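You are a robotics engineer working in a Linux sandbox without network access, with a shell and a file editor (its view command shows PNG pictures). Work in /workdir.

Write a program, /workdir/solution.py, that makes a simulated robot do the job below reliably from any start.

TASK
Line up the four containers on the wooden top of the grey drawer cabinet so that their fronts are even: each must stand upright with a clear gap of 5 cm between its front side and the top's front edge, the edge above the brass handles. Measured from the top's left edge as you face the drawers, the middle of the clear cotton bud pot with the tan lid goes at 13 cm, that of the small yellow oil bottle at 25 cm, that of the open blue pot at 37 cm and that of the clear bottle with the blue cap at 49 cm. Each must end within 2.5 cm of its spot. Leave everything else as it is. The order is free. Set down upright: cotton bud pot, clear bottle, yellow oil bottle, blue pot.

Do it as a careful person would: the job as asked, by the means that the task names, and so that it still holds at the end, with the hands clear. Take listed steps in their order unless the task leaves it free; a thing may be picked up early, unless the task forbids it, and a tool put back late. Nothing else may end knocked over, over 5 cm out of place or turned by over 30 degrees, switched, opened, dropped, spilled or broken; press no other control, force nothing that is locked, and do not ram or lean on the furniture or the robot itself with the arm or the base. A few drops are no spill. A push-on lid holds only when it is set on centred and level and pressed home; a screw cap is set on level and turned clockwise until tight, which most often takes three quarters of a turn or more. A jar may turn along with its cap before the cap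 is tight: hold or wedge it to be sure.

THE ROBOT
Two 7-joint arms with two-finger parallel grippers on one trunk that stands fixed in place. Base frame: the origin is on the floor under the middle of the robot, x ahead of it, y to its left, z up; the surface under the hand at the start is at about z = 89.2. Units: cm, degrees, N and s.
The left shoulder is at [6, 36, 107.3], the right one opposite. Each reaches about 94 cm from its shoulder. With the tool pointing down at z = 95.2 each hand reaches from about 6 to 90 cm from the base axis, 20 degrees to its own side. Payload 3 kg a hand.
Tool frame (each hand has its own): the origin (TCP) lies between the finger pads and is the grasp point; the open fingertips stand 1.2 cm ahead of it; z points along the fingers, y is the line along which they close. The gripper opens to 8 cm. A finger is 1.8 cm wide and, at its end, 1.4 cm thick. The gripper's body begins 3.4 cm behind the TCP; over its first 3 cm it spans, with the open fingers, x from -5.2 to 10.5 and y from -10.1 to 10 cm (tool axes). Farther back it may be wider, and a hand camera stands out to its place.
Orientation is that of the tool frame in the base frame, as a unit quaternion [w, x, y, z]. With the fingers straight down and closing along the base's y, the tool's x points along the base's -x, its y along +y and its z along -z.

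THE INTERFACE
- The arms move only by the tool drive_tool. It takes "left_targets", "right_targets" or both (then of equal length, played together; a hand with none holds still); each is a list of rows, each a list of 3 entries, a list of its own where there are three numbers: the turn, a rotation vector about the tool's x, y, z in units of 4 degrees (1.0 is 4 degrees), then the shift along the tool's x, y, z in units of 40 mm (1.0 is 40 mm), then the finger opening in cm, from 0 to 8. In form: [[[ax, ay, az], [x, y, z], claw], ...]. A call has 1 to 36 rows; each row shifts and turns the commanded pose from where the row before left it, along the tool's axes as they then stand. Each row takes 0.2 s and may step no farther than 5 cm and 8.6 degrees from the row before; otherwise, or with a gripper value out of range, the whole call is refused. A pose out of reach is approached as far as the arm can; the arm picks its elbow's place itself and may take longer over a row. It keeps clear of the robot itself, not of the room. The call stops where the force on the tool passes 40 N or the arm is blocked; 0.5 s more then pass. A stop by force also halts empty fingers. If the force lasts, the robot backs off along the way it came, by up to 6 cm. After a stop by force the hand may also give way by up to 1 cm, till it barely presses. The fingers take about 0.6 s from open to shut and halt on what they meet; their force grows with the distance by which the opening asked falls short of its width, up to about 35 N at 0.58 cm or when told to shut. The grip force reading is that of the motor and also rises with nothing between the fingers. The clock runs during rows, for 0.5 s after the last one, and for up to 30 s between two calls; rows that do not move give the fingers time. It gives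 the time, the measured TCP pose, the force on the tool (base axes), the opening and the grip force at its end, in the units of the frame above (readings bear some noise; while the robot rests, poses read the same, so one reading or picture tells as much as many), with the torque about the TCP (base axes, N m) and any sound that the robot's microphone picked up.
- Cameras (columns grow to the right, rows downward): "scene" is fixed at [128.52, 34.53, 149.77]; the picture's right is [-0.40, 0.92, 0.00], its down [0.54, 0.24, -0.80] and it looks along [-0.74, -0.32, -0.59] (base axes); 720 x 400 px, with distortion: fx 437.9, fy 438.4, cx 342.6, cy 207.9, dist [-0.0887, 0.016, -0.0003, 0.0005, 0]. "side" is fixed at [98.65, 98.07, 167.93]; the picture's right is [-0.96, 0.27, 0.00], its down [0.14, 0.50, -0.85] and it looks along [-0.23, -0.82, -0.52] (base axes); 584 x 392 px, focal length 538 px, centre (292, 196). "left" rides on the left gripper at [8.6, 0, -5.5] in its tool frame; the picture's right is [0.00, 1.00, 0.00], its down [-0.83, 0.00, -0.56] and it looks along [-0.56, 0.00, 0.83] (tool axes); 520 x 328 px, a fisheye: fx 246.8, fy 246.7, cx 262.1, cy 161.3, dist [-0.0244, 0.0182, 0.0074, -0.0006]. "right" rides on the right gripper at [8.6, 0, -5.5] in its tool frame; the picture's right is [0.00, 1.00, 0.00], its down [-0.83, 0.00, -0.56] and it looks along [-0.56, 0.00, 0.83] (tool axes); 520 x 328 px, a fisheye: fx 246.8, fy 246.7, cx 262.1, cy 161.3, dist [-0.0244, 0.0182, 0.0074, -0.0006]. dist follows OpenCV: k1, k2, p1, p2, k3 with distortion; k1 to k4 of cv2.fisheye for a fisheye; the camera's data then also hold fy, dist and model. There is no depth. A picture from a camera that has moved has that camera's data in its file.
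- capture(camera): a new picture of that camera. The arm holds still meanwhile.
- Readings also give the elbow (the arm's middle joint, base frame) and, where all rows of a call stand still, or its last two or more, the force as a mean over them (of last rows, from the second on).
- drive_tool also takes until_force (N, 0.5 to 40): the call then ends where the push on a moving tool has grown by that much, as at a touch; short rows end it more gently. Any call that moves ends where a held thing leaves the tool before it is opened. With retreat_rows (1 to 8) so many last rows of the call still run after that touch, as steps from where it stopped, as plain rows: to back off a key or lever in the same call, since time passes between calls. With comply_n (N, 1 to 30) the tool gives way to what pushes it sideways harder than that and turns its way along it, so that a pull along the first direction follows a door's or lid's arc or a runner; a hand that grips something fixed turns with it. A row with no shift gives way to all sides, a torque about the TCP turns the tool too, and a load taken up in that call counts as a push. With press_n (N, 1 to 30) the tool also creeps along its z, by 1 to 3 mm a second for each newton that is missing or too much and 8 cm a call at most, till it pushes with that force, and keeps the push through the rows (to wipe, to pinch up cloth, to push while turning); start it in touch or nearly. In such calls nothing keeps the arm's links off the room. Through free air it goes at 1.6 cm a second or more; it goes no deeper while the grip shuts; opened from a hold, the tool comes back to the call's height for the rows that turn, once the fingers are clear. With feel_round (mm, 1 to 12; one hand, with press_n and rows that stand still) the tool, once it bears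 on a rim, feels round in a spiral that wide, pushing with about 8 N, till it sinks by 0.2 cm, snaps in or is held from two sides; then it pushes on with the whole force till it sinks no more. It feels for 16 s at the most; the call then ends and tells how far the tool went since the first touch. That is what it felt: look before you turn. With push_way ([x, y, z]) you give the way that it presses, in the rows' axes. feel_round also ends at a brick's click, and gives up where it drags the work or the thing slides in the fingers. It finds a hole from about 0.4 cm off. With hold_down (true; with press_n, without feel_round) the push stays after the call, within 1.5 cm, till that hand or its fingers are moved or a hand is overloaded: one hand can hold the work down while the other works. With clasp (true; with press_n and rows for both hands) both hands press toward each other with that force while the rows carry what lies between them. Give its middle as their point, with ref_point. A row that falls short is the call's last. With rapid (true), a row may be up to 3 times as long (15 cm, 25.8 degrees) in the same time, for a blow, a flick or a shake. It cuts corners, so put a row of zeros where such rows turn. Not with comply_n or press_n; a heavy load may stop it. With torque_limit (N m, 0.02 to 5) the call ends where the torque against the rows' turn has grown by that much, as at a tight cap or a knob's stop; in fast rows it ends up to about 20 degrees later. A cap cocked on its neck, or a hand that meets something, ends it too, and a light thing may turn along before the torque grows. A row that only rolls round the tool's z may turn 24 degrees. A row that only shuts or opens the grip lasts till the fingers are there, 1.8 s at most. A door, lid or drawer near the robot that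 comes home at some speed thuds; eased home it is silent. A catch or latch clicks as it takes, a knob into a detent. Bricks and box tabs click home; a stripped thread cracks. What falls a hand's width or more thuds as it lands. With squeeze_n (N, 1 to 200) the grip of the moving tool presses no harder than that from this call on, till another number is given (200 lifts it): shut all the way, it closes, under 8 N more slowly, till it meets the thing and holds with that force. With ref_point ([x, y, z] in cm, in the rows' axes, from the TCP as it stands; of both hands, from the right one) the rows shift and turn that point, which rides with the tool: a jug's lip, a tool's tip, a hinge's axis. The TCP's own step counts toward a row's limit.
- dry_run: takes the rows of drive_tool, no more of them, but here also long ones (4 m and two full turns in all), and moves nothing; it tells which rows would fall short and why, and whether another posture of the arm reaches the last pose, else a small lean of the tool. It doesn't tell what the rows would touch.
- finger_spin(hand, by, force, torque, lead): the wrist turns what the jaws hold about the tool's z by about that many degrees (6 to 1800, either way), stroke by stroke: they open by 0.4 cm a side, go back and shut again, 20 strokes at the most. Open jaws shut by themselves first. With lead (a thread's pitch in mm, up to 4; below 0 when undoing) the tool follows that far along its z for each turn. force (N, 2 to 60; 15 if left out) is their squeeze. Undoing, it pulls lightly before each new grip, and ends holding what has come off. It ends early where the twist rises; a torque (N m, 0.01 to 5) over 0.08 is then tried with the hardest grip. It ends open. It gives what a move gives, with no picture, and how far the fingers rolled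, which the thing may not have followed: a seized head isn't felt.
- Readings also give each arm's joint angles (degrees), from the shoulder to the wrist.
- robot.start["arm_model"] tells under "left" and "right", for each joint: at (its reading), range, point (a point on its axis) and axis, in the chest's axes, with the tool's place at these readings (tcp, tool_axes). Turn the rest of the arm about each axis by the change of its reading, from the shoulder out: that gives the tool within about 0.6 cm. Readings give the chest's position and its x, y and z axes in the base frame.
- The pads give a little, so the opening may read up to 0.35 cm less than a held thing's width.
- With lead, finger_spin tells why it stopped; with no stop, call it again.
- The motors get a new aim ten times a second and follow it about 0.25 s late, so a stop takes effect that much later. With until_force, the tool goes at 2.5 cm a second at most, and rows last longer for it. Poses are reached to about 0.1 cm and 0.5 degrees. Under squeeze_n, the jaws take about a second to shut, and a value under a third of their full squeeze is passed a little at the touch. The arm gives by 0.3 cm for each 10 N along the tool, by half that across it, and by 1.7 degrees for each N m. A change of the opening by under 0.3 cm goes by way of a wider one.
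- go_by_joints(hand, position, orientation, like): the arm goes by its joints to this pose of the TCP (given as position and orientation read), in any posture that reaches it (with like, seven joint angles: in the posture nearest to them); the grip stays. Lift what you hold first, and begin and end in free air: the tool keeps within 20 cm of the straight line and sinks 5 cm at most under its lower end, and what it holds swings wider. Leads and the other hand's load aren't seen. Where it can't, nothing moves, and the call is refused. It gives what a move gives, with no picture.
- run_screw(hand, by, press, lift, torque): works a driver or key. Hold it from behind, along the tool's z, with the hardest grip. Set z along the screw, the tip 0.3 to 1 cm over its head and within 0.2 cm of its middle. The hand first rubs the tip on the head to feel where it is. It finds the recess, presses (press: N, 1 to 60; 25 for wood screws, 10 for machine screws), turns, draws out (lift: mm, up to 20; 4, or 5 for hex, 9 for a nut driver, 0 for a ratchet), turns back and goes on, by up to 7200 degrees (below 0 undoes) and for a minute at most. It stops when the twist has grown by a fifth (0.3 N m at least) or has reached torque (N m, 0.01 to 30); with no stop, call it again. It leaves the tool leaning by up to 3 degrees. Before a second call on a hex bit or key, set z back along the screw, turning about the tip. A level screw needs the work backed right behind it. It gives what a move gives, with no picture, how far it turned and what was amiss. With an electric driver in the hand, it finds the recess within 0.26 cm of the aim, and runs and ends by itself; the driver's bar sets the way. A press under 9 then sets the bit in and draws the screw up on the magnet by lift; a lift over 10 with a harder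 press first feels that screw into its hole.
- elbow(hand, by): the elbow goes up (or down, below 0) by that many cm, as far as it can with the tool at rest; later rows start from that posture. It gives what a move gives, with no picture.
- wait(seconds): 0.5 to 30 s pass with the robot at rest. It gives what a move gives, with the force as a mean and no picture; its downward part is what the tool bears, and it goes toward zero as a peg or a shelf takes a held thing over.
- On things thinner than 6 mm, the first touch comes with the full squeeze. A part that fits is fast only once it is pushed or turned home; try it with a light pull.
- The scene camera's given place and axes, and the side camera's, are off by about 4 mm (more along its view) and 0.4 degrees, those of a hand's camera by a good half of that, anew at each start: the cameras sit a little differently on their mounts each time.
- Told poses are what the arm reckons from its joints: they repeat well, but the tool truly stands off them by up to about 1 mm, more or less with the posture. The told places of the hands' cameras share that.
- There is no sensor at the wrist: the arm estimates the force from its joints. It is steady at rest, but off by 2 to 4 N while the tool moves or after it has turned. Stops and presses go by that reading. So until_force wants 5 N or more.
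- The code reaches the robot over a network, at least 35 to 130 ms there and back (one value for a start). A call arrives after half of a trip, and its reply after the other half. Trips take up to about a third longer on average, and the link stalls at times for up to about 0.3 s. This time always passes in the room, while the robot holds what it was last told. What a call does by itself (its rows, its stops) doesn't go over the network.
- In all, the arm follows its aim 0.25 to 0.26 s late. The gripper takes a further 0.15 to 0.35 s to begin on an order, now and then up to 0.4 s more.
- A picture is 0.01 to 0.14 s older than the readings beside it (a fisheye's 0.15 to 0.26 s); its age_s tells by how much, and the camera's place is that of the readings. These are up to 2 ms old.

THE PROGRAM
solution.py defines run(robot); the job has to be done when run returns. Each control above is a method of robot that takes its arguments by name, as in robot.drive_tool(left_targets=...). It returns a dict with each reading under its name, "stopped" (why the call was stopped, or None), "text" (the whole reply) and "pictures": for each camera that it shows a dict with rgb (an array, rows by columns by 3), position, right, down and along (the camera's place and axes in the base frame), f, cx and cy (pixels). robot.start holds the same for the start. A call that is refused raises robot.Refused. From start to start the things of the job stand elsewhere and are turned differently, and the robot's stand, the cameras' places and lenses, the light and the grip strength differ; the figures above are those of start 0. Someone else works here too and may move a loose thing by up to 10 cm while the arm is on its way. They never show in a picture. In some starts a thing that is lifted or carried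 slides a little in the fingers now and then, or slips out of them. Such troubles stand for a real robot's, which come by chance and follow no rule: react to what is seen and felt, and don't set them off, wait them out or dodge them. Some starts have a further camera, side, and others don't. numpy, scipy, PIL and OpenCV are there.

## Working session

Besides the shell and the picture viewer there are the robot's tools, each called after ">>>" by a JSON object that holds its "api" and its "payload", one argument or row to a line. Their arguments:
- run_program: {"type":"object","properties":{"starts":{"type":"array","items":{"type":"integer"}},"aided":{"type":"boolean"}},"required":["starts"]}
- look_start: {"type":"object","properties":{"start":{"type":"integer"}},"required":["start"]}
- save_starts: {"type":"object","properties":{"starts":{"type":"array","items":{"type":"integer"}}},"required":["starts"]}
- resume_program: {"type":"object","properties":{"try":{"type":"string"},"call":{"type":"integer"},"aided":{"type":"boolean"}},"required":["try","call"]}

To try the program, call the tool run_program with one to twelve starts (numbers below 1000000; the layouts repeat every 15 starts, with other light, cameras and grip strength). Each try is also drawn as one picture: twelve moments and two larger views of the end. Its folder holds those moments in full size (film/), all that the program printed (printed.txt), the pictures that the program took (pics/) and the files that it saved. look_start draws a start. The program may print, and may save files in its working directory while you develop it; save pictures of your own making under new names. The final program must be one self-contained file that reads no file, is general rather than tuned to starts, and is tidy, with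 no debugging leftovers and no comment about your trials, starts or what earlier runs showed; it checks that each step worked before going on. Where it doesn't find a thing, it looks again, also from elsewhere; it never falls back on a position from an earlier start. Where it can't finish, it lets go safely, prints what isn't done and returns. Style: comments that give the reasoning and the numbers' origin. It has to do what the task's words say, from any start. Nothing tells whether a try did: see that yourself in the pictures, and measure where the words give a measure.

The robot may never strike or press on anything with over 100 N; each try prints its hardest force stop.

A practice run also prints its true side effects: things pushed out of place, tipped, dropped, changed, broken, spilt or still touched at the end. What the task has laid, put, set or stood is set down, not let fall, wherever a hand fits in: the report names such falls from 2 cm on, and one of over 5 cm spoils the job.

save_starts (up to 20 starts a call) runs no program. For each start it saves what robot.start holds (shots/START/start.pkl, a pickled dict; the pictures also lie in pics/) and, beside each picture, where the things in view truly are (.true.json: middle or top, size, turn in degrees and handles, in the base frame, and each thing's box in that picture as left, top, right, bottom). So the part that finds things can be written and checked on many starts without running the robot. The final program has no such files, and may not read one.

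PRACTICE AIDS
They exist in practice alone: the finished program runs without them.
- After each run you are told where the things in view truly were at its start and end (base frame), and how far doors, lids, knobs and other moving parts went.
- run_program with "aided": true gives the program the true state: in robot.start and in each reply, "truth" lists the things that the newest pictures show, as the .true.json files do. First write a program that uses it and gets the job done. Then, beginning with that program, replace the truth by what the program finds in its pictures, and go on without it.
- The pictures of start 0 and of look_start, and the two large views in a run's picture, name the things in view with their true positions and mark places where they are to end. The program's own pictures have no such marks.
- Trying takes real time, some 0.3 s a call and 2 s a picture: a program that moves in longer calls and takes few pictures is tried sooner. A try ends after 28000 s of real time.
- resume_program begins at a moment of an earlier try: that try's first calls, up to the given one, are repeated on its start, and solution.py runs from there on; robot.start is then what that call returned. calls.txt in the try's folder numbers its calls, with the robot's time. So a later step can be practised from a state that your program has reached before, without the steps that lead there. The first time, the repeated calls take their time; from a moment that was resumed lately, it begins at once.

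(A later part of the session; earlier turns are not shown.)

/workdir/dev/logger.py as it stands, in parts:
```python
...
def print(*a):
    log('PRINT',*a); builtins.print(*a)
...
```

>>> {"api": "run_program", "payload": {
  "starts": [308,309,310,311,312,313,314]
}}

```text
start 308: the program ran to its end; ended at 208 s after 139 calls; force stops 0; side effects: none; picture: runs/025_start308/film.png
truly, at the start (base frame, cm): cotton bud pot middle [87.8, 2.8, 93.9], turned 20.0 degrees; spares cabinet top middle [81.9, -11.2, 88.1], turned -45.0 degrees; cleaning alcohol bottle middle [64.8, -3.5, 96.0], turned 55.0 degrees; yellow oil bottle middle [81.0, -4.5, 92.2], turned -159.0 degrees; blue tool pot middle [79.1, -14.3, 93.5], turned 115.0 degrees; cap middle [64.8, -3.5, 102.1], turned 55.0 degrees; top right parts cabinet drawer middle [87.2, -34.8, 112.5], slid to 0.0 (shut 0.0, open 12.5); middle right parts cabinet drawer middle [87.2, -34.8, 102.7], slid to 0.0 (shut 0.0, open 12.5); top middle parts cabinet drawer middle [96.4, -25.7, 112.5], slid to 0.0 (shut 0.0, open 12.5); middle middle parts cabinet drawer middle [96.4, -25.7, 102.7], slid to 0.0 (shut 0.0, open 12.5); bottom right parts cabinet drawer middle [87.2, -34.8, 93.0], slid to 0.0 (shut 0.0, open 12.5); bottom middle parts cabinet drawer middle [96.4, -25.7, 93.0], slid to 0.0 (shut 0.0, open 12.5); top left parts cabinet drawer middle [105.5, -16.5, 112.5], slid to 0.0 (shut 0.0, open 12.5)
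truly, at the end (base frame, cm): cotton bud pot middle [80.4, 15.3, 93.9], turned 37.0 degrees; spares cabinet top middle [81.9, -11.2, 88.1], turned -45.0 degrees; cleaning alcohol bottle middle [54.6, -9.8, 96.0], turned 55.0 degrees; yellow oil bottle middle [70.0, 8.7, 92.2], turned -119.0 degrees; blue tool pot middle [63.2, -1.5, 93.5], turned 141.0 degrees; cap middle [54.6, -9.8, 102.1], turned 55.0 degrees
truly, parts that move: top right parts cabinet drawer slides from 0 (shut) to 125 (open) mm: 0 at the start, 0 to 0 on the way, 0 at the end; middle right parts cabinet drawer slides from 0 (shut) to 125 (open) mm: 0 at the start, 0 to 0 on the way, 0 at the end; top middle parts cabinet drawer slides from 0 (shut) to 125 (open) mm: 0 at the start, 0 to 0 on the way, 0 at the end; middle middle parts cabinet drawer slides from 0 (shut) to 125 (open) mm: 0 at the start, 0 to 0 on the way, 0 at the end; bottom right parts cabinet drawer slides from 0 (shut) to 125 (open) mm: 0 at the start, 0 to 0 on the way, 0 at the end; bottom middle parts cabinet drawer slides from 0 (shut) to 125 (open) mm: 0 at the start, 0 to 0 on the way, 0 at the end; top left parts cabinet drawer slides from 0 (shut) to 125 (open) mm: 0 at the start, 0 to 0 on the way, 0 at the end; top spares cabinet drawer slides from 0 (shut) to 475 (open) mm: 0 at the start, 0 to 0 on the way, 0 at the end
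The cotton bud pot: it is not where it was. Looking again.
The blue pot: it slid in the fingers. Looking again.
All four containers stand on their spots.

start 309: the program ran to its end; ended at 132 s after 98 calls; force stops 0; side effects: none; picture: runs/025_start309/film.png
truly, at the start (base frame, cm): cotton bud pot middle [84.8, 7.0, 93.9], turned 19.0 degrees; spares cabinet top middle [78.4, -7.6, 88.1], turned -45.0 degrees; cleaning alcohol bottle middle [60.7, -15.6, 96.0], turned -146.0 degrees; yellow oil bottle middle [73.0, 8.4, 92.2], turned -140.0 degrees; blue tool pot middle [73.1, -12.4, 93.5], turned -71.0 degrees; cap middle [60.7, -15.6, 102.1], turned -146.0 degrees; top right parts cabinet drawer middle [83.7, -31.2, 112.5], slid to 0.0 (shut 0.0, open 12.5); middle right parts cabinet drawer middle [83.7, -31.2, 102.7], slid to 0.0 (shut 0.0, open 12.5); top middle parts cabinet drawer middle [92.9, -22.1, 112.5], slid to 0.0 (shut 0.0, open 12.5); bottom right parts cabinet drawer middle [83.7, -31.2, 93.0], slid to 0.0 (shut 0.0, open 12.5); middle middle parts cabinet drawer middle [92.9, -22.1, 102.7], slid to 0.0 (shut 0.0, open 12.5)
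truly, at the end (base frame, cm): cotton bud pot middle [76.3, 19.2, 93.9], turned 19.0 degrees; spares cabinet top middle [78.4, -7.6, 88.1], turned -45.0 degrees; cleaning alcohol bottle middle [50.9, -6.0, 96.0], turned -147.0 degrees; yellow oil bottle middle [66.4, 12.4, 92.2], turned -140.0 degrees; blue tool pot middle [59.4, 2.4, 93.5], turned -21.0 degrees; cap middle [50.9, -6.0, 102.1], turned -147.0 degrees; top right parts cabinet drawer middle [83.7, -31.2, 112.5], slid to 0.0 (shut 0.0, open 12.5)
truly, parts that move: top right parts cabinet drawer slides from 0 (shut) to 125 (open) mm: 0 at the start, 0 to 0 on the way, 0 at the end; middle right parts cabinet drawer slides from 0 (shut) to 125 (open) mm: 0 at the start, 0 to 0 on the way, 0 at the end; top middle parts cabinet drawer slides from 0 (shut) to 125 (open) mm: 0 at the start, 0 to 0 on the way, 0 at the end; bottom right parts cabinet drawer slides from 0 (shut) to 125 (open) mm: 0 at the start, 0 to 0 on the way, 0 at the end; middle middle parts cabinet drawer slides from 0 (shut) to 125 (open) mm: 0 at the start, 0 to 0 on the way, 0 at the end; top spares cabinet drawer slides from 0 (shut) to 475 (open) mm: 0 at the start, 0 to 0 on the way, 0 at the end; top left parts cabinet drawer slides from 0 (shut) to 125 (open) mm: 0 at the start, 0 to 0 on the way, 0 at the end; middle left parts cabinet drawer slides from 0 (shut) to 125 (open) mm: 0 at the start, 0 to 0 on the way, 0 at the end
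All four containers stand on their spots.

start 310: the program ran to its end; ended at 163 s after 109 calls; force stops 0; side effects: none; picture: runs/025_start310/film.png
truly, at the start (base frame, cm): cotton bud pot middle [85.3, 13.3, 93.9], turned 37.0 degrees; spares cabinet top middle [78.3, -7.6, 88.1], turned -45.0 degrees; cleaning alcohol bottle middle [60.7, -14.0, 96.0], turned -60.0 degrees; yellow oil bottle middle [85.3, 0.8, 92.2], turned -46.0 degrees; blue tool pot middle [77.4, -12.4, 93.5], turned -104.0 degrees; cap middle [60.7, -14.0, 102.1], turned -60.0 degrees; top right parts cabinet drawer middle [83.7, -31.3, 112.5], slid to 0.0 (shut 0.0, open 12.5); middle right parts cabinet drawer middle [83.7, -31.3, 102.7], slid to 0.0 (shut 0.0, open 12.5); top middle parts cabinet drawer middle [92.8, -22.1, 112.5], slid to 0.0 (shut 0.0, open 12.5); middle middle parts cabinet drawer middle [92.8, -22.1, 102.7], slid to 0.0 (shut 0.0, open 12.5); bottom right parts cabinet drawer middle [83.7, -31.3, 93.0], slid to 0.0 (shut 0.0, open 12.5); top left parts cabinet drawer middle [102.0, -13.0, 112.5], slid to 0.0 (shut 0.0, open 12.5); bottom middle parts cabinet drawer middle [92.8, -22.1, 93.0], slid to 0.0 (shut 0.0, open 12.5); middle left parts cabinet drawer middle [102.0, -13.0, 102.7], slid to 0.0 (shut 0.0, open 12.5)
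truly, at the end (base frame, cm): cotton bud pot middle [76.3, 19.3, 93.9], turned 36.0 degrees; spares cabinet top middle [78.3, -7.6, 88.1], turned -45.0 degrees; cleaning alcohol bottle middle [50.8, -6.2, 96.0], turned -60.0 degrees; yellow oil bottle middle [66.3, 12.5, 92.2], turned -16.0 degrees; blue tool pot middle [59.2, 2.3, 93.5], turned -24.0 degrees; cap middle [50.8, -6.2, 102.1], turned -60.0 degrees; top right parts cabinet drawer middle [83.7, -31.3, 112.5], slid to 0.0 (shut 0.0, open 12.5)
truly, parts that move: top right parts cabinet drawer slides from 0 (shut) to 125 (open) mm: 0 at the start, 0 to 0 on the way, 0 at the end; middle right parts cabinet drawer slides from 0 (shut) to 125 (open) mm: 0 at the start, 0 to 0 on the way, 0 at the end; top middle parts cabinet drawer slides from 0 (shut) to 125 (open) mm: 0 at the start, 0 to 0 on the way, 0 at the end; middle middle parts cabinet drawer slides from 0 (shut) to 125 (open) mm: 0 at the start, 0 to 0 on the way, 0 at the end; bottom right parts cabinet drawer slides from 0 (shut) to 125 (open) mm: 0 at the start, 0 to 0 on the way, 0 at the end; top left parts cabinet drawer slides from 0 (shut) to 125 (open) mm: 0 at the start, 0 to 0 on the way, 0 at the end; bottom middle parts cabinet drawer slides from 0 (shut) to 125 (open) mm: 0 at the start, 0 to 0 on the way, 0 at the end; middle left parts cabinet drawer slides from 0 (shut) to 125 (open) mm: 0 at the start, 0 to 0 on the way, 0 at the end
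All four containers stand on their spots.

start 311: the program ran to its end; ended at 156 s after 104 calls; force stops 0; side effects: none; picture: runs/025_start311/film.png
truly, at the start (base frame, cm): cotton bud pot middle [92.3, 15.5, 93.9], turned -156.0 degrees; spares cabinet top middle [78.4, -7.6, 88.1], turned -45.0 degrees; cleaning alcohol bottle middle [59.9, -3.4, 96.0], turned -2.0 degrees; yellow oil bottle middle [82.0, 4.7, 92.2], turned -6.0 degrees; blue tool pot middle [74.5, -10.1, 93.5], turned 13.0 degrees; cap middle [59.9, -3.4, 102.1], turned -2.0 degrees; top right parts cabinet drawer middle [83.7, -31.2, 112.5], slid to 0.0 (shut 0.0, open 12.5); middle right parts cabinet drawer middle [83.7, -31.2, 102.7], slid to 0.0 (shut 0.0, open 12.5); top middle parts cabinet drawer middle [92.9, -22.1, 112.5], slid to 0.0 (shut 0.0, open 12.5); middle middle parts cabinet drawer middle [92.9, -22.1, 102.7], slid to 0.0 (shut 0.0, open 12.5); bottom right parts cabinet drawer middle [83.7, -31.2, 93.0], slid to 0.0 (shut 0.0, open 12.5)
truly, at the end (base frame, cm): cotton bud pot middle [76.5, 19.4, 93.9], turned -156.0 degrees; spares cabinet top middle [78.4, -7.6, 88.1], turned -45.0 degrees; cleaning alcohol bottle middle [51.1, -6.1, 96.0], turned -2.0 degrees; yellow oil bottle middle [66.6, 12.5, 92.2], turned -11.0 degrees; blue tool pot middle [59.5, 2.5, 93.5], turned 23.0 degrees; cap middle [51.1, -6.1, 102.1], turned -2.0 degrees; top right parts cabinet drawer middle [83.7, -31.2, 112.5], slid to 0.0 (shut 0.0, open 12.5)
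truly, parts that move: top right parts cabinet drawer slides from 0 (shut) to 125 (open) mm: 0 at the start, 0 to 0 on the way, 0 at the end; middle right parts cabinet drawer slides from 0 (shut) to 125 (open) mm: 0 at the start, 0 to 0 on the way, 0 at the end; top middle parts cabinet drawer slides from 0 (shut) to 125 (open) mm: 0 at the start, 0 to 0 on the way, 0 at the end; middle middle parts cabinet drawer slides from 0 (shut) to 125 (open) mm: 0 at the start, 0 to 0 on the way, 0 at the end; bottom right parts cabinet drawer slides from 0 (shut) to 125 (open) mm: 0 at the start, 0 to 0 on the way, 0 at the end; top spares cabinet drawer slides from 0 (shut) to 475 (open) mm: 0 at the start, 0 to 0 on the way, 0 at the end; bottom middle parts cabinet drawer slides from 0 (shut) to 125 (open) mm: 0 at the start, 0 to 0 on the way, 0 at the end; middle left parts cabinet drawer slides from 0 (shut) to 125 (open) mm: 0 at the start, 0 to 0 on the way, 0 at the end
All four containers stand on their spots.

start 312: the program ran to its end; ended at 121 s after 80 calls; force stops 0; side effects: none; picture: runs/025_start312/film.png
truly, at the start (base frame, cm): cotton bud pot middle [88.9, 14.6, 93.9], turned 148.0 degrees; spares cabinet top middle [85.4, -7.6, 88.1], turned -45.0 degrees; cleaning alcohol bottle middle [64.3, -12.1, 96.0], turned 114.0 degrees; yellow oil bottle middle [76.0, 5.0, 92.2], turned -93.0 degrees; blue tool pot middle [77.3, -7.6, 93.5], turned -142.0 degrees; cap middle [64.3, -12.1, 102.1], turned 114.0 degrees; top right parts cabinet drawer middle [90.8, -31.3, 112.5], slid to 0.0 (shut 0.0, open 12.5); middle right parts cabinet drawer middle [90.8, -31.3, 102.7], slid to 0.0 (shut 0.0, open 12.5); top middle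 parts cabinet drawer middle [99.9, -22.1, 112.5], slid to 0.0 (shut 0.0, open 12.5); bottom right parts cabinet drawer middle [90.8, -31.3, 93.0], slid to 0.0 (shut 0.0, open 12.5); middle middle parts cabinet drawer middle [99.9, -22.1, 102.7], slid to 0.0 (shut 0.0, open 12.5); bottom middle parts cabinet drawer middle [99.9, -22.1, 93.0], slid to 0.0 (shut 0.0, open 12.5)
truly, at the end (base frame, cm): cotton bud pot middle [83.7, 18.7, 94.0], turned 146.0 degrees; spares cabinet top middle [85.4, -7.6, 88.1], turned -45.0 degrees; cleaning alcohol bottle middle [57.8, -6.6, 96.0], turned 114.0 degrees; yellow oil bottle middle [73.4, 12.1, 92.2], turned -88.0 degrees; blue tool pot middle [66.4, 1.9, 93.5], turned -82.0 degrees; cap middle [57.8, -6.6, 102.1], turned 114.0 degrees
truly, parts that move: top right parts cabinet drawer slides from 0 (shut) to 125 (open) mm: 0 at the start, 0 to 0 on the way, 0 at the end; middle right parts cabinet drawer slides from 0 (shut) to 125 (open) mm: 0 at the start, 0 to 0 on the way, 0 at the end; top middle parts cabinet drawer slides from 0 (shut) to 125 (open) mm: 0 at the start, 0 to 0 on the way, 0 at the end; bottom right parts cabinet drawer slides from 0 (shut) to 125 (open) mm: 0 at the start, 0 to 0 on the way, 0 at the end; middle middle parts cabinet drawer slides from 0 (shut) to 125 (open) mm: 0 at the start, 0 to 0 on the way, 0 at the end; bottom middle parts cabinet drawer slides from 0 (shut) to 125 (open) mm: 0 at the start, 0 to 0 on the way, 0 at the end; top spares cabinet drawer slides from 0 (shut) to 475 (open) mm: 0 at the start, 0 to 0 on the way, 0 at the end; second spares cabinet drawer slides from 0 (shut) to 475 (open) mm: 0 at the start, 0 to 0 on the way, 0 at the end
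The cotton bud pot: it is not where it was. Looking again.
All four containers stand on their spots.

start 313: the program ran to its end; ended at 144 s after 102 calls; force stops 0; side effects: none; picture: runs/025_start313/film.png
truly, at the start (base frame, cm): cotton bud pot middle [83.9, 15.7, 93.9], turned 151.0 degrees; spares cabinet top middle [78.4, -7.6, 88.1], turned -45.0 degrees; cleaning alcohol bottle middle [58.3, -16.9, 96.0], turned 162.0 degrees; yellow oil bottle middle [78.1, 0.6, 92.2], turned 30.0 degrees; blue tool pot middle [74.4, -10.2, 93.5], turned 92.0 degrees; cap middle [58.3, -16.9, 102.1], turned 162.0 degrees; top right parts cabinet drawer middle [83.7, -31.2, 112.5], slid to 0.0 (shut 0.0, open 12.5); middle right parts cabinet drawer middle [83.7, -31.2, 102.7], slid to 0.0 (shut 0.0, open 12.5); top middle parts cabinet drawer middle [92.9, -22.1, 112.5], slid to 0.0 (shut 0.0, open 12.5); bottom right parts cabinet drawer middle [83.7, -31.2, 93.0], slid to 0.0 (shut 0.0, open 12.5); middle middle parts cabinet drawer middle [92.9, -22.1, 102.7], slid to 0.0 (shut 0.0, open 12.5); bottom middle parts cabinet drawer middle [92.9, -22.1, 93.0], slid to 0.0 (shut 0.0, open 12.5); top left parts cabinet drawer middle [102.0, -13.0, 112.5], slid to 0.0 (shut 0.0, open 12.5); middle left parts cabinet drawer middle [102.0, -13.0, 102.7], slid to 0.0 (shut 0.0, open 12.5)
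truly, at the end (base frame, cm): cotton bud pot middle [76.7, 19.3, 93.9], turned 151.0 degrees; spares cabinet top middle [78.4, -7.6, 88.1], turned -45.0 degrees; cleaning alcohol bottle middle [51.0, -6.2, 96.0], turned 162.0 degrees; yellow oil bottle middle [66.4, 12.4, 92.2], turned 79.0 degrees; blue tool pot middle [59.7, 2.4, 93.5], turned 112.0 degrees; cap middle [51.0, -6.2, 102.1], turned 162.0 degrees; top right parts cabinet drawer middle [83.7, -31.2, 112.5], slid to 0.0 (shut 0.0, open 12.5)
truly, parts that move: top right parts cabinet drawer slides from 0 (shut) to 125 (open) mm: 0 at the start, 0 to 0 on the way, 0 at the end; middle right parts cabinet drawer slides from 0 (shut) to 125 (open) mm: 0 at the start, 0 to 0 on the way, 0 at the end; top middle parts cabinet drawer slides from 0 (shut) to 125 (open) mm: 0 at the start, 0 to 0 on the way, 0 at the end; bottom right parts cabinet drawer slides from 0 (shut) to 125 (open) mm: 0 at the start, 0 to 0 on the way, 0 at the end; middle middle parts cabinet drawer slides from 0 (shut) to 125 (open) mm: 0 at the start, 0 to 0 on the way, 0 at the end; bottom middle parts cabinet drawer slides from 0 (shut) to 125 (open) mm: 0 at the start, 0 to 0 on the way, 0 at the end; top left parts cabinet drawer slides from 0 (shut) to 125 (open) mm: 0 at the start, 0 to 0 on the way, 0 at the end; middle left parts cabinet drawer slides from 0 (shut) to 125 (open) mm: 0 at the start, 0 to 0 on the way, 0 at the end
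All four containers stand on their spots.

start 314: the program ran to its end; ended at 140 s after 95 calls; force stops 0; side effects: none; picture: runs/025_start314/film.png
truly, at the start (base frame, cm): cotton bud pot middle [88.0, 15.2, 93.9], turned 178.0 degrees; spares cabinet top middle [81.9, -11.1, 88.1], turned -45.0 degrees; cleaning alcohol bottle middle [67.0, -18.1, 96.0], turned 27.0 degrees; yellow oil bottle middle [74.7, 2.2, 92.2], turned 66.0 degrees; blue tool pot middle [78.4, -10.9, 93.5], turned 34.0 degrees; cap middle [67.0, -18.1, 102.1], turned 27.0 degrees; top right parts cabinet drawer middle [87.3, -34.8, 112.5], slid to 0.0 (shut 0.0, open 12.5); middle right parts cabinet drawer middle [87.3, -34.8, 102.7], slid to 0.0 (shut 0.0, open 12.5); top middle parts cabinet drawer middle [96.4, -25.6, 112.5], slid to 0.0 (shut 0.0, open 12.5); bottom right parts cabinet drawer middle [87.3, -34.8, 93.0], slid to 0.0 (shut 0.0, open 12.5); middle middle parts cabinet drawer middle [96.4, -25.6, 102.7], slid to 0.0 (shut 0.0, open 12.5); bottom middle parts cabinet drawer middle [96.4, -25.6, 93.0], slid to 0.0 (shut 0.0, open 12.5); top spares cabinet drawer middle [76.0, -5.3, 77.9], slid to 0.0 (shut 0.0, open 47.5); top left parts cabinet drawer middle [105.5, -16.5, 112.5], slid to 0.0 (shut 0.0, open 12.5)
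truly, at the end (base frame, cm): cotton bud pot middle [80.3, 15.7, 93.9], turned 178.0 degrees; spares cabinet top middle [81.9, -11.1, 88.1], turned -45.0 degrees; cleaning alcohol bottle middle [54.5, -9.6, 96.0], turned 28.0 degrees; yellow oil bottle middle [70.0, 8.9, 92.2], turned 66.0 degrees; blue tool pot middle [63.2, -1.2, 93.5], turned 85.0 degrees; cap middle [54.5, -9.6, 102.1], turned 28.0 degrees
truly, parts that move: top right parts cabinet drawer slides from 0 (shut) to 125 (open) mm: 0 at the start, 0 to 0 on the way, 0 at the end; middle right parts cabinet drawer slides from 0 (shut) to 125 (open) mm: 0 at the start, 0 to 0 on the way, 0 at the end; top middle parts cabinet drawer slides from 0 (shut) to 125 (open) mm: 0 at the start, 0 to 0 on the way, 0 at the end; bottom right parts cabinet drawer slides from 0 (shut) to 125 (open) mm: 0 at the start, 0 to 0 on the way, 0 at the end; middle middle parts cabinet drawer slides from 0 (shut) to 125 (open) mm: 0 at the start, 0 to 0 on the way, 0 at the end; bottom middle parts cabinet drawer slides from 0 (shut) to 125 (open) mm: 0 at the start, 0 to 0 on the way, 0 at the end; top spares cabinet drawer slides from 0 (shut) to 475 (open) mm: 0 at the start, 0 to 0 on the way, 0 at the end; top left parts cabinet drawer slides from 0 (shut) to 125 (open) mm: 0 at the start, 0 to 0 on the way, 0 at the end
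All four containers stand on their spots.
```

View /workdir/runs/024_start303/film.png

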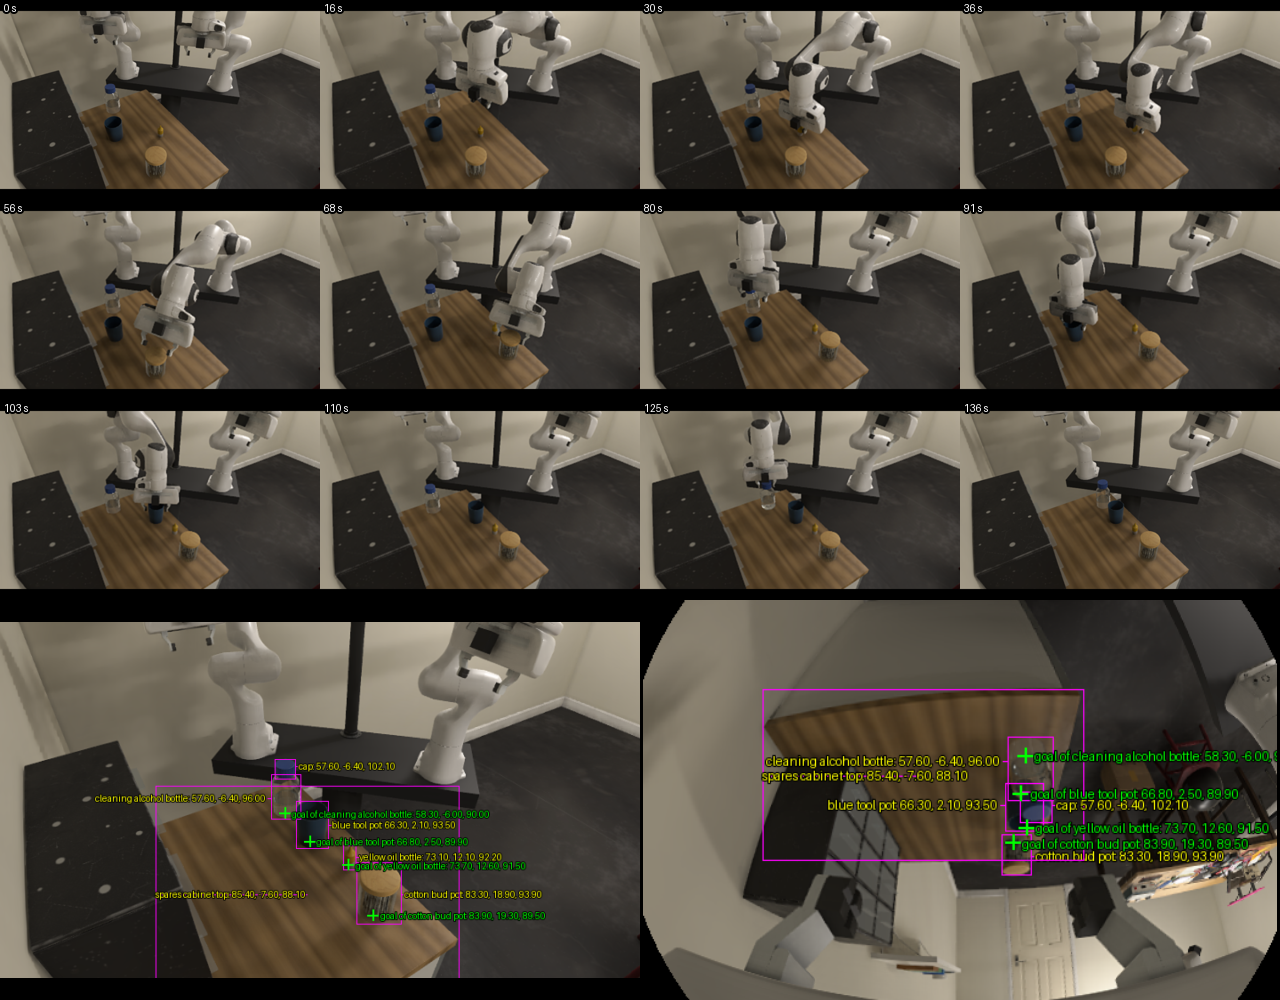

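```bash
cd /workdir && python3 - <<'E'
import numpy as np
# top, buds, bottle, oil, pot (true end places copied from the run reports)
D={300:[(85.4,-7.6),(83.8,19.1),(58.1,-6.1),(73.9,12.1),(66.9,2.2)],
301:[(78.4,-7.6),(76.7,19.2),(51.0,-6.3),(66.6,12.3),(59.9,2.3)],
302:[(81.9,-11.1),(80.2,15.9),(54.7,-9.5),(69.9,9.1),(63.2,-1.0)],
303:[(85.4,-7.6),(83.3,18.9),(57.6,-6.4),(73.1,12.1),(66.3,2.1)],
304:[(78.3,-7.6),(77.0,19.1),(51.2,-6.2),(66.6,12.4),(59.9,2.3)],
305:[(74.8,-4.1),(73.1,22.8),(47.6,-2.5),(63.1,16.0),(56.2,5.8)],
306:[(78.4,-7.6),(77.0,19.1),(51.2,-6.0),(66.6,12.6),(59.8,2.6)],
307:[(81.9,-11.2),(80.3,15.6),(54.7,-9.8),(70.3,8.8),(63.4,-1.1)],
308:[(81.9,-11.2),(80.4,15.3),(54.6,-9.8),(70.0,8.7),(63.2,-1.5)],
309:[(78.4,-7.6),(76.3,19.2),(50.9,-6.0),(66.4,12.4),(59.4,2.4)],
310:[(78.3,-7.6),(76.3,19.3),(50.8,-6.2),(66.3,12.5),(59.2,2.3)],
311:[(78.4,-7.6),(76.5,19.4),(51.1,-6.1),(66.6,12.5),(59.5,2.5)],
312:[(85.4,-7.6),(83.7,18.7),(57.8,-6.6),(73.4,12.1),(66.4,1.9)],
313:[(78.4,-7.6),(76.7,19.3),(51.0,-6.2),(66.4,12.4),(59.7,2.4)],
314:[(81.9,-11.1),(80.3,15.7),(54.5,-9.6),(70.0,8.9),(63.2,-1.2)]}
G=np.array([(-1.5,26.9),(-27.1,1.6),(-11.7,20.2),(-18.6,10.1)])
for s,d in D.items():
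    d=np.array(d); print(s,np.linalg.norm(d[1:]-d[0]-G,axis=1).round(2))
E
md5sum solution.py runs/024_start300/solution.py runs/025_start314/solution.py; ls runs/025_start312/film; cat runs/025_start312/calls.txt | paste - - - - | head -14; ls runs/025_start312/pics/*.png | xargs -n1 basename | tr '\n' ' '
```

```text
300 [0.22 0.22 0.54 0.32]
301 [0.22 0.42 0.32 0.22]
302 [0.22 0.1  0.3  0.1 ]
303 [0.72 0.81 0.78 0.64]
304 [0.28 0.2  0.2  0.28]
305 [0.2 0.1 0.1 0.2]
306 [0.22 0.1  0.1  0.1 ]
307 [0.14 0.22 0.22 0.1 ]
308 [0.4  0.28 0.36 0.41]
309 [0.61 0.4  0.36 0.41]
310 [0.5  0.45 0.32 0.54]
311 [0.41 0.22 0.14 0.3 ]
312 [0.63 0.78 0.58 0.72]
313 [0.2  0.36 0.36 0.14]
314 [0.14 0.32 0.28 0.22]
9f93bd2cb43035cbd4a026c198ad1dce  solution.py
9f93bd2cb43035cbd4a026c198ad1dce  runs/024_start300/solution.py
9f93bd2cb43035cbd4a026c198ad1dce  runs/025_start314/solution.py
00_0s.png
01_16s.png
02_25s.png
03_38s.png
04_52s.png
05_65s.png
06_74s.png
07_84s.png
08_97s.png
09_108s.png
10_114s.png
11_121s.png
1 2.5 s drive_tool	2 4.7 s drive_tool	3 4.8 s capture	4 5.1 s capture
5 5.5 s capture	6 5.7 s capture	7 16.0 s drive_tool	8 16.1 s capture
9 16.2 s capture	10 16.5 s dry_run	11 24.6 s drive_tool	12 24.7 s capture
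13 24.8 s capture	14 28.5 s drive_tool	15 31.9 s drive_tool	16 33.3 s drive_tool
17 33.5 s capture	18 33.6 s capture	19 36.3 s drive_tool	20 37.8 s drive_tool
21 39.4 s drive_tool	22 41.4 s drive_tool	23 43.4 s drive_tool	24 46.8 s drive_tool
25 46.9 s capture	26 47.1 s capture	27 51.9 s drive_tool	28 52.0 s capture
29 52.2 s capture	30 52.4 s dry_run	31 59.8 s drive_tool	32 59.9 s capture
33 60.0 s capture	34 61.8 s drive_tool	35 65.0 s drive_tool	36 65.1 s capture
37 65.2 s capture	38 69.4 s drive_tool	39 69.5 s capture	40 69.7 s capture
41 69.8 s dry_run	42 73.5 s drive_tool	43 73.6 s capture	44 73.7 s capture
45 77.0 s drive_tool	46 79.0 s drive_tool	47 80.5 s drive_tool	48 80.6 s capture
49 80.7 s capture	50 84.4 s drive_tool	51 84.5 s capture	52 84.6 s capture
53 86.9 s drive_tool	54 88.3 s drive_tool	55 90.0 s drive_tool	56 91.8 s drive_tool
000_left.png 000_right.png 000_scene.png 000_side.png 003_left.png 004_right.png 006_left.png 007_right.png 010_right.png 011_left.png 015_right.png 016_left.png 021_right.png 022_left.png 031_left.png 032_right.png 035_right.png 036_left.png 040_right.png 041_left.png 045_left.png 046_right.png 048_left.png 049_right.png 053_left.png 054_right.png 059_left.png 060_right.png 063_left.png 064_right.png 073_left.png 074_right.png 076_left.png 077_right.png 081_left.png 082_right.png 087_left.png 088_right.png 097_left.png 098_right.png 
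```

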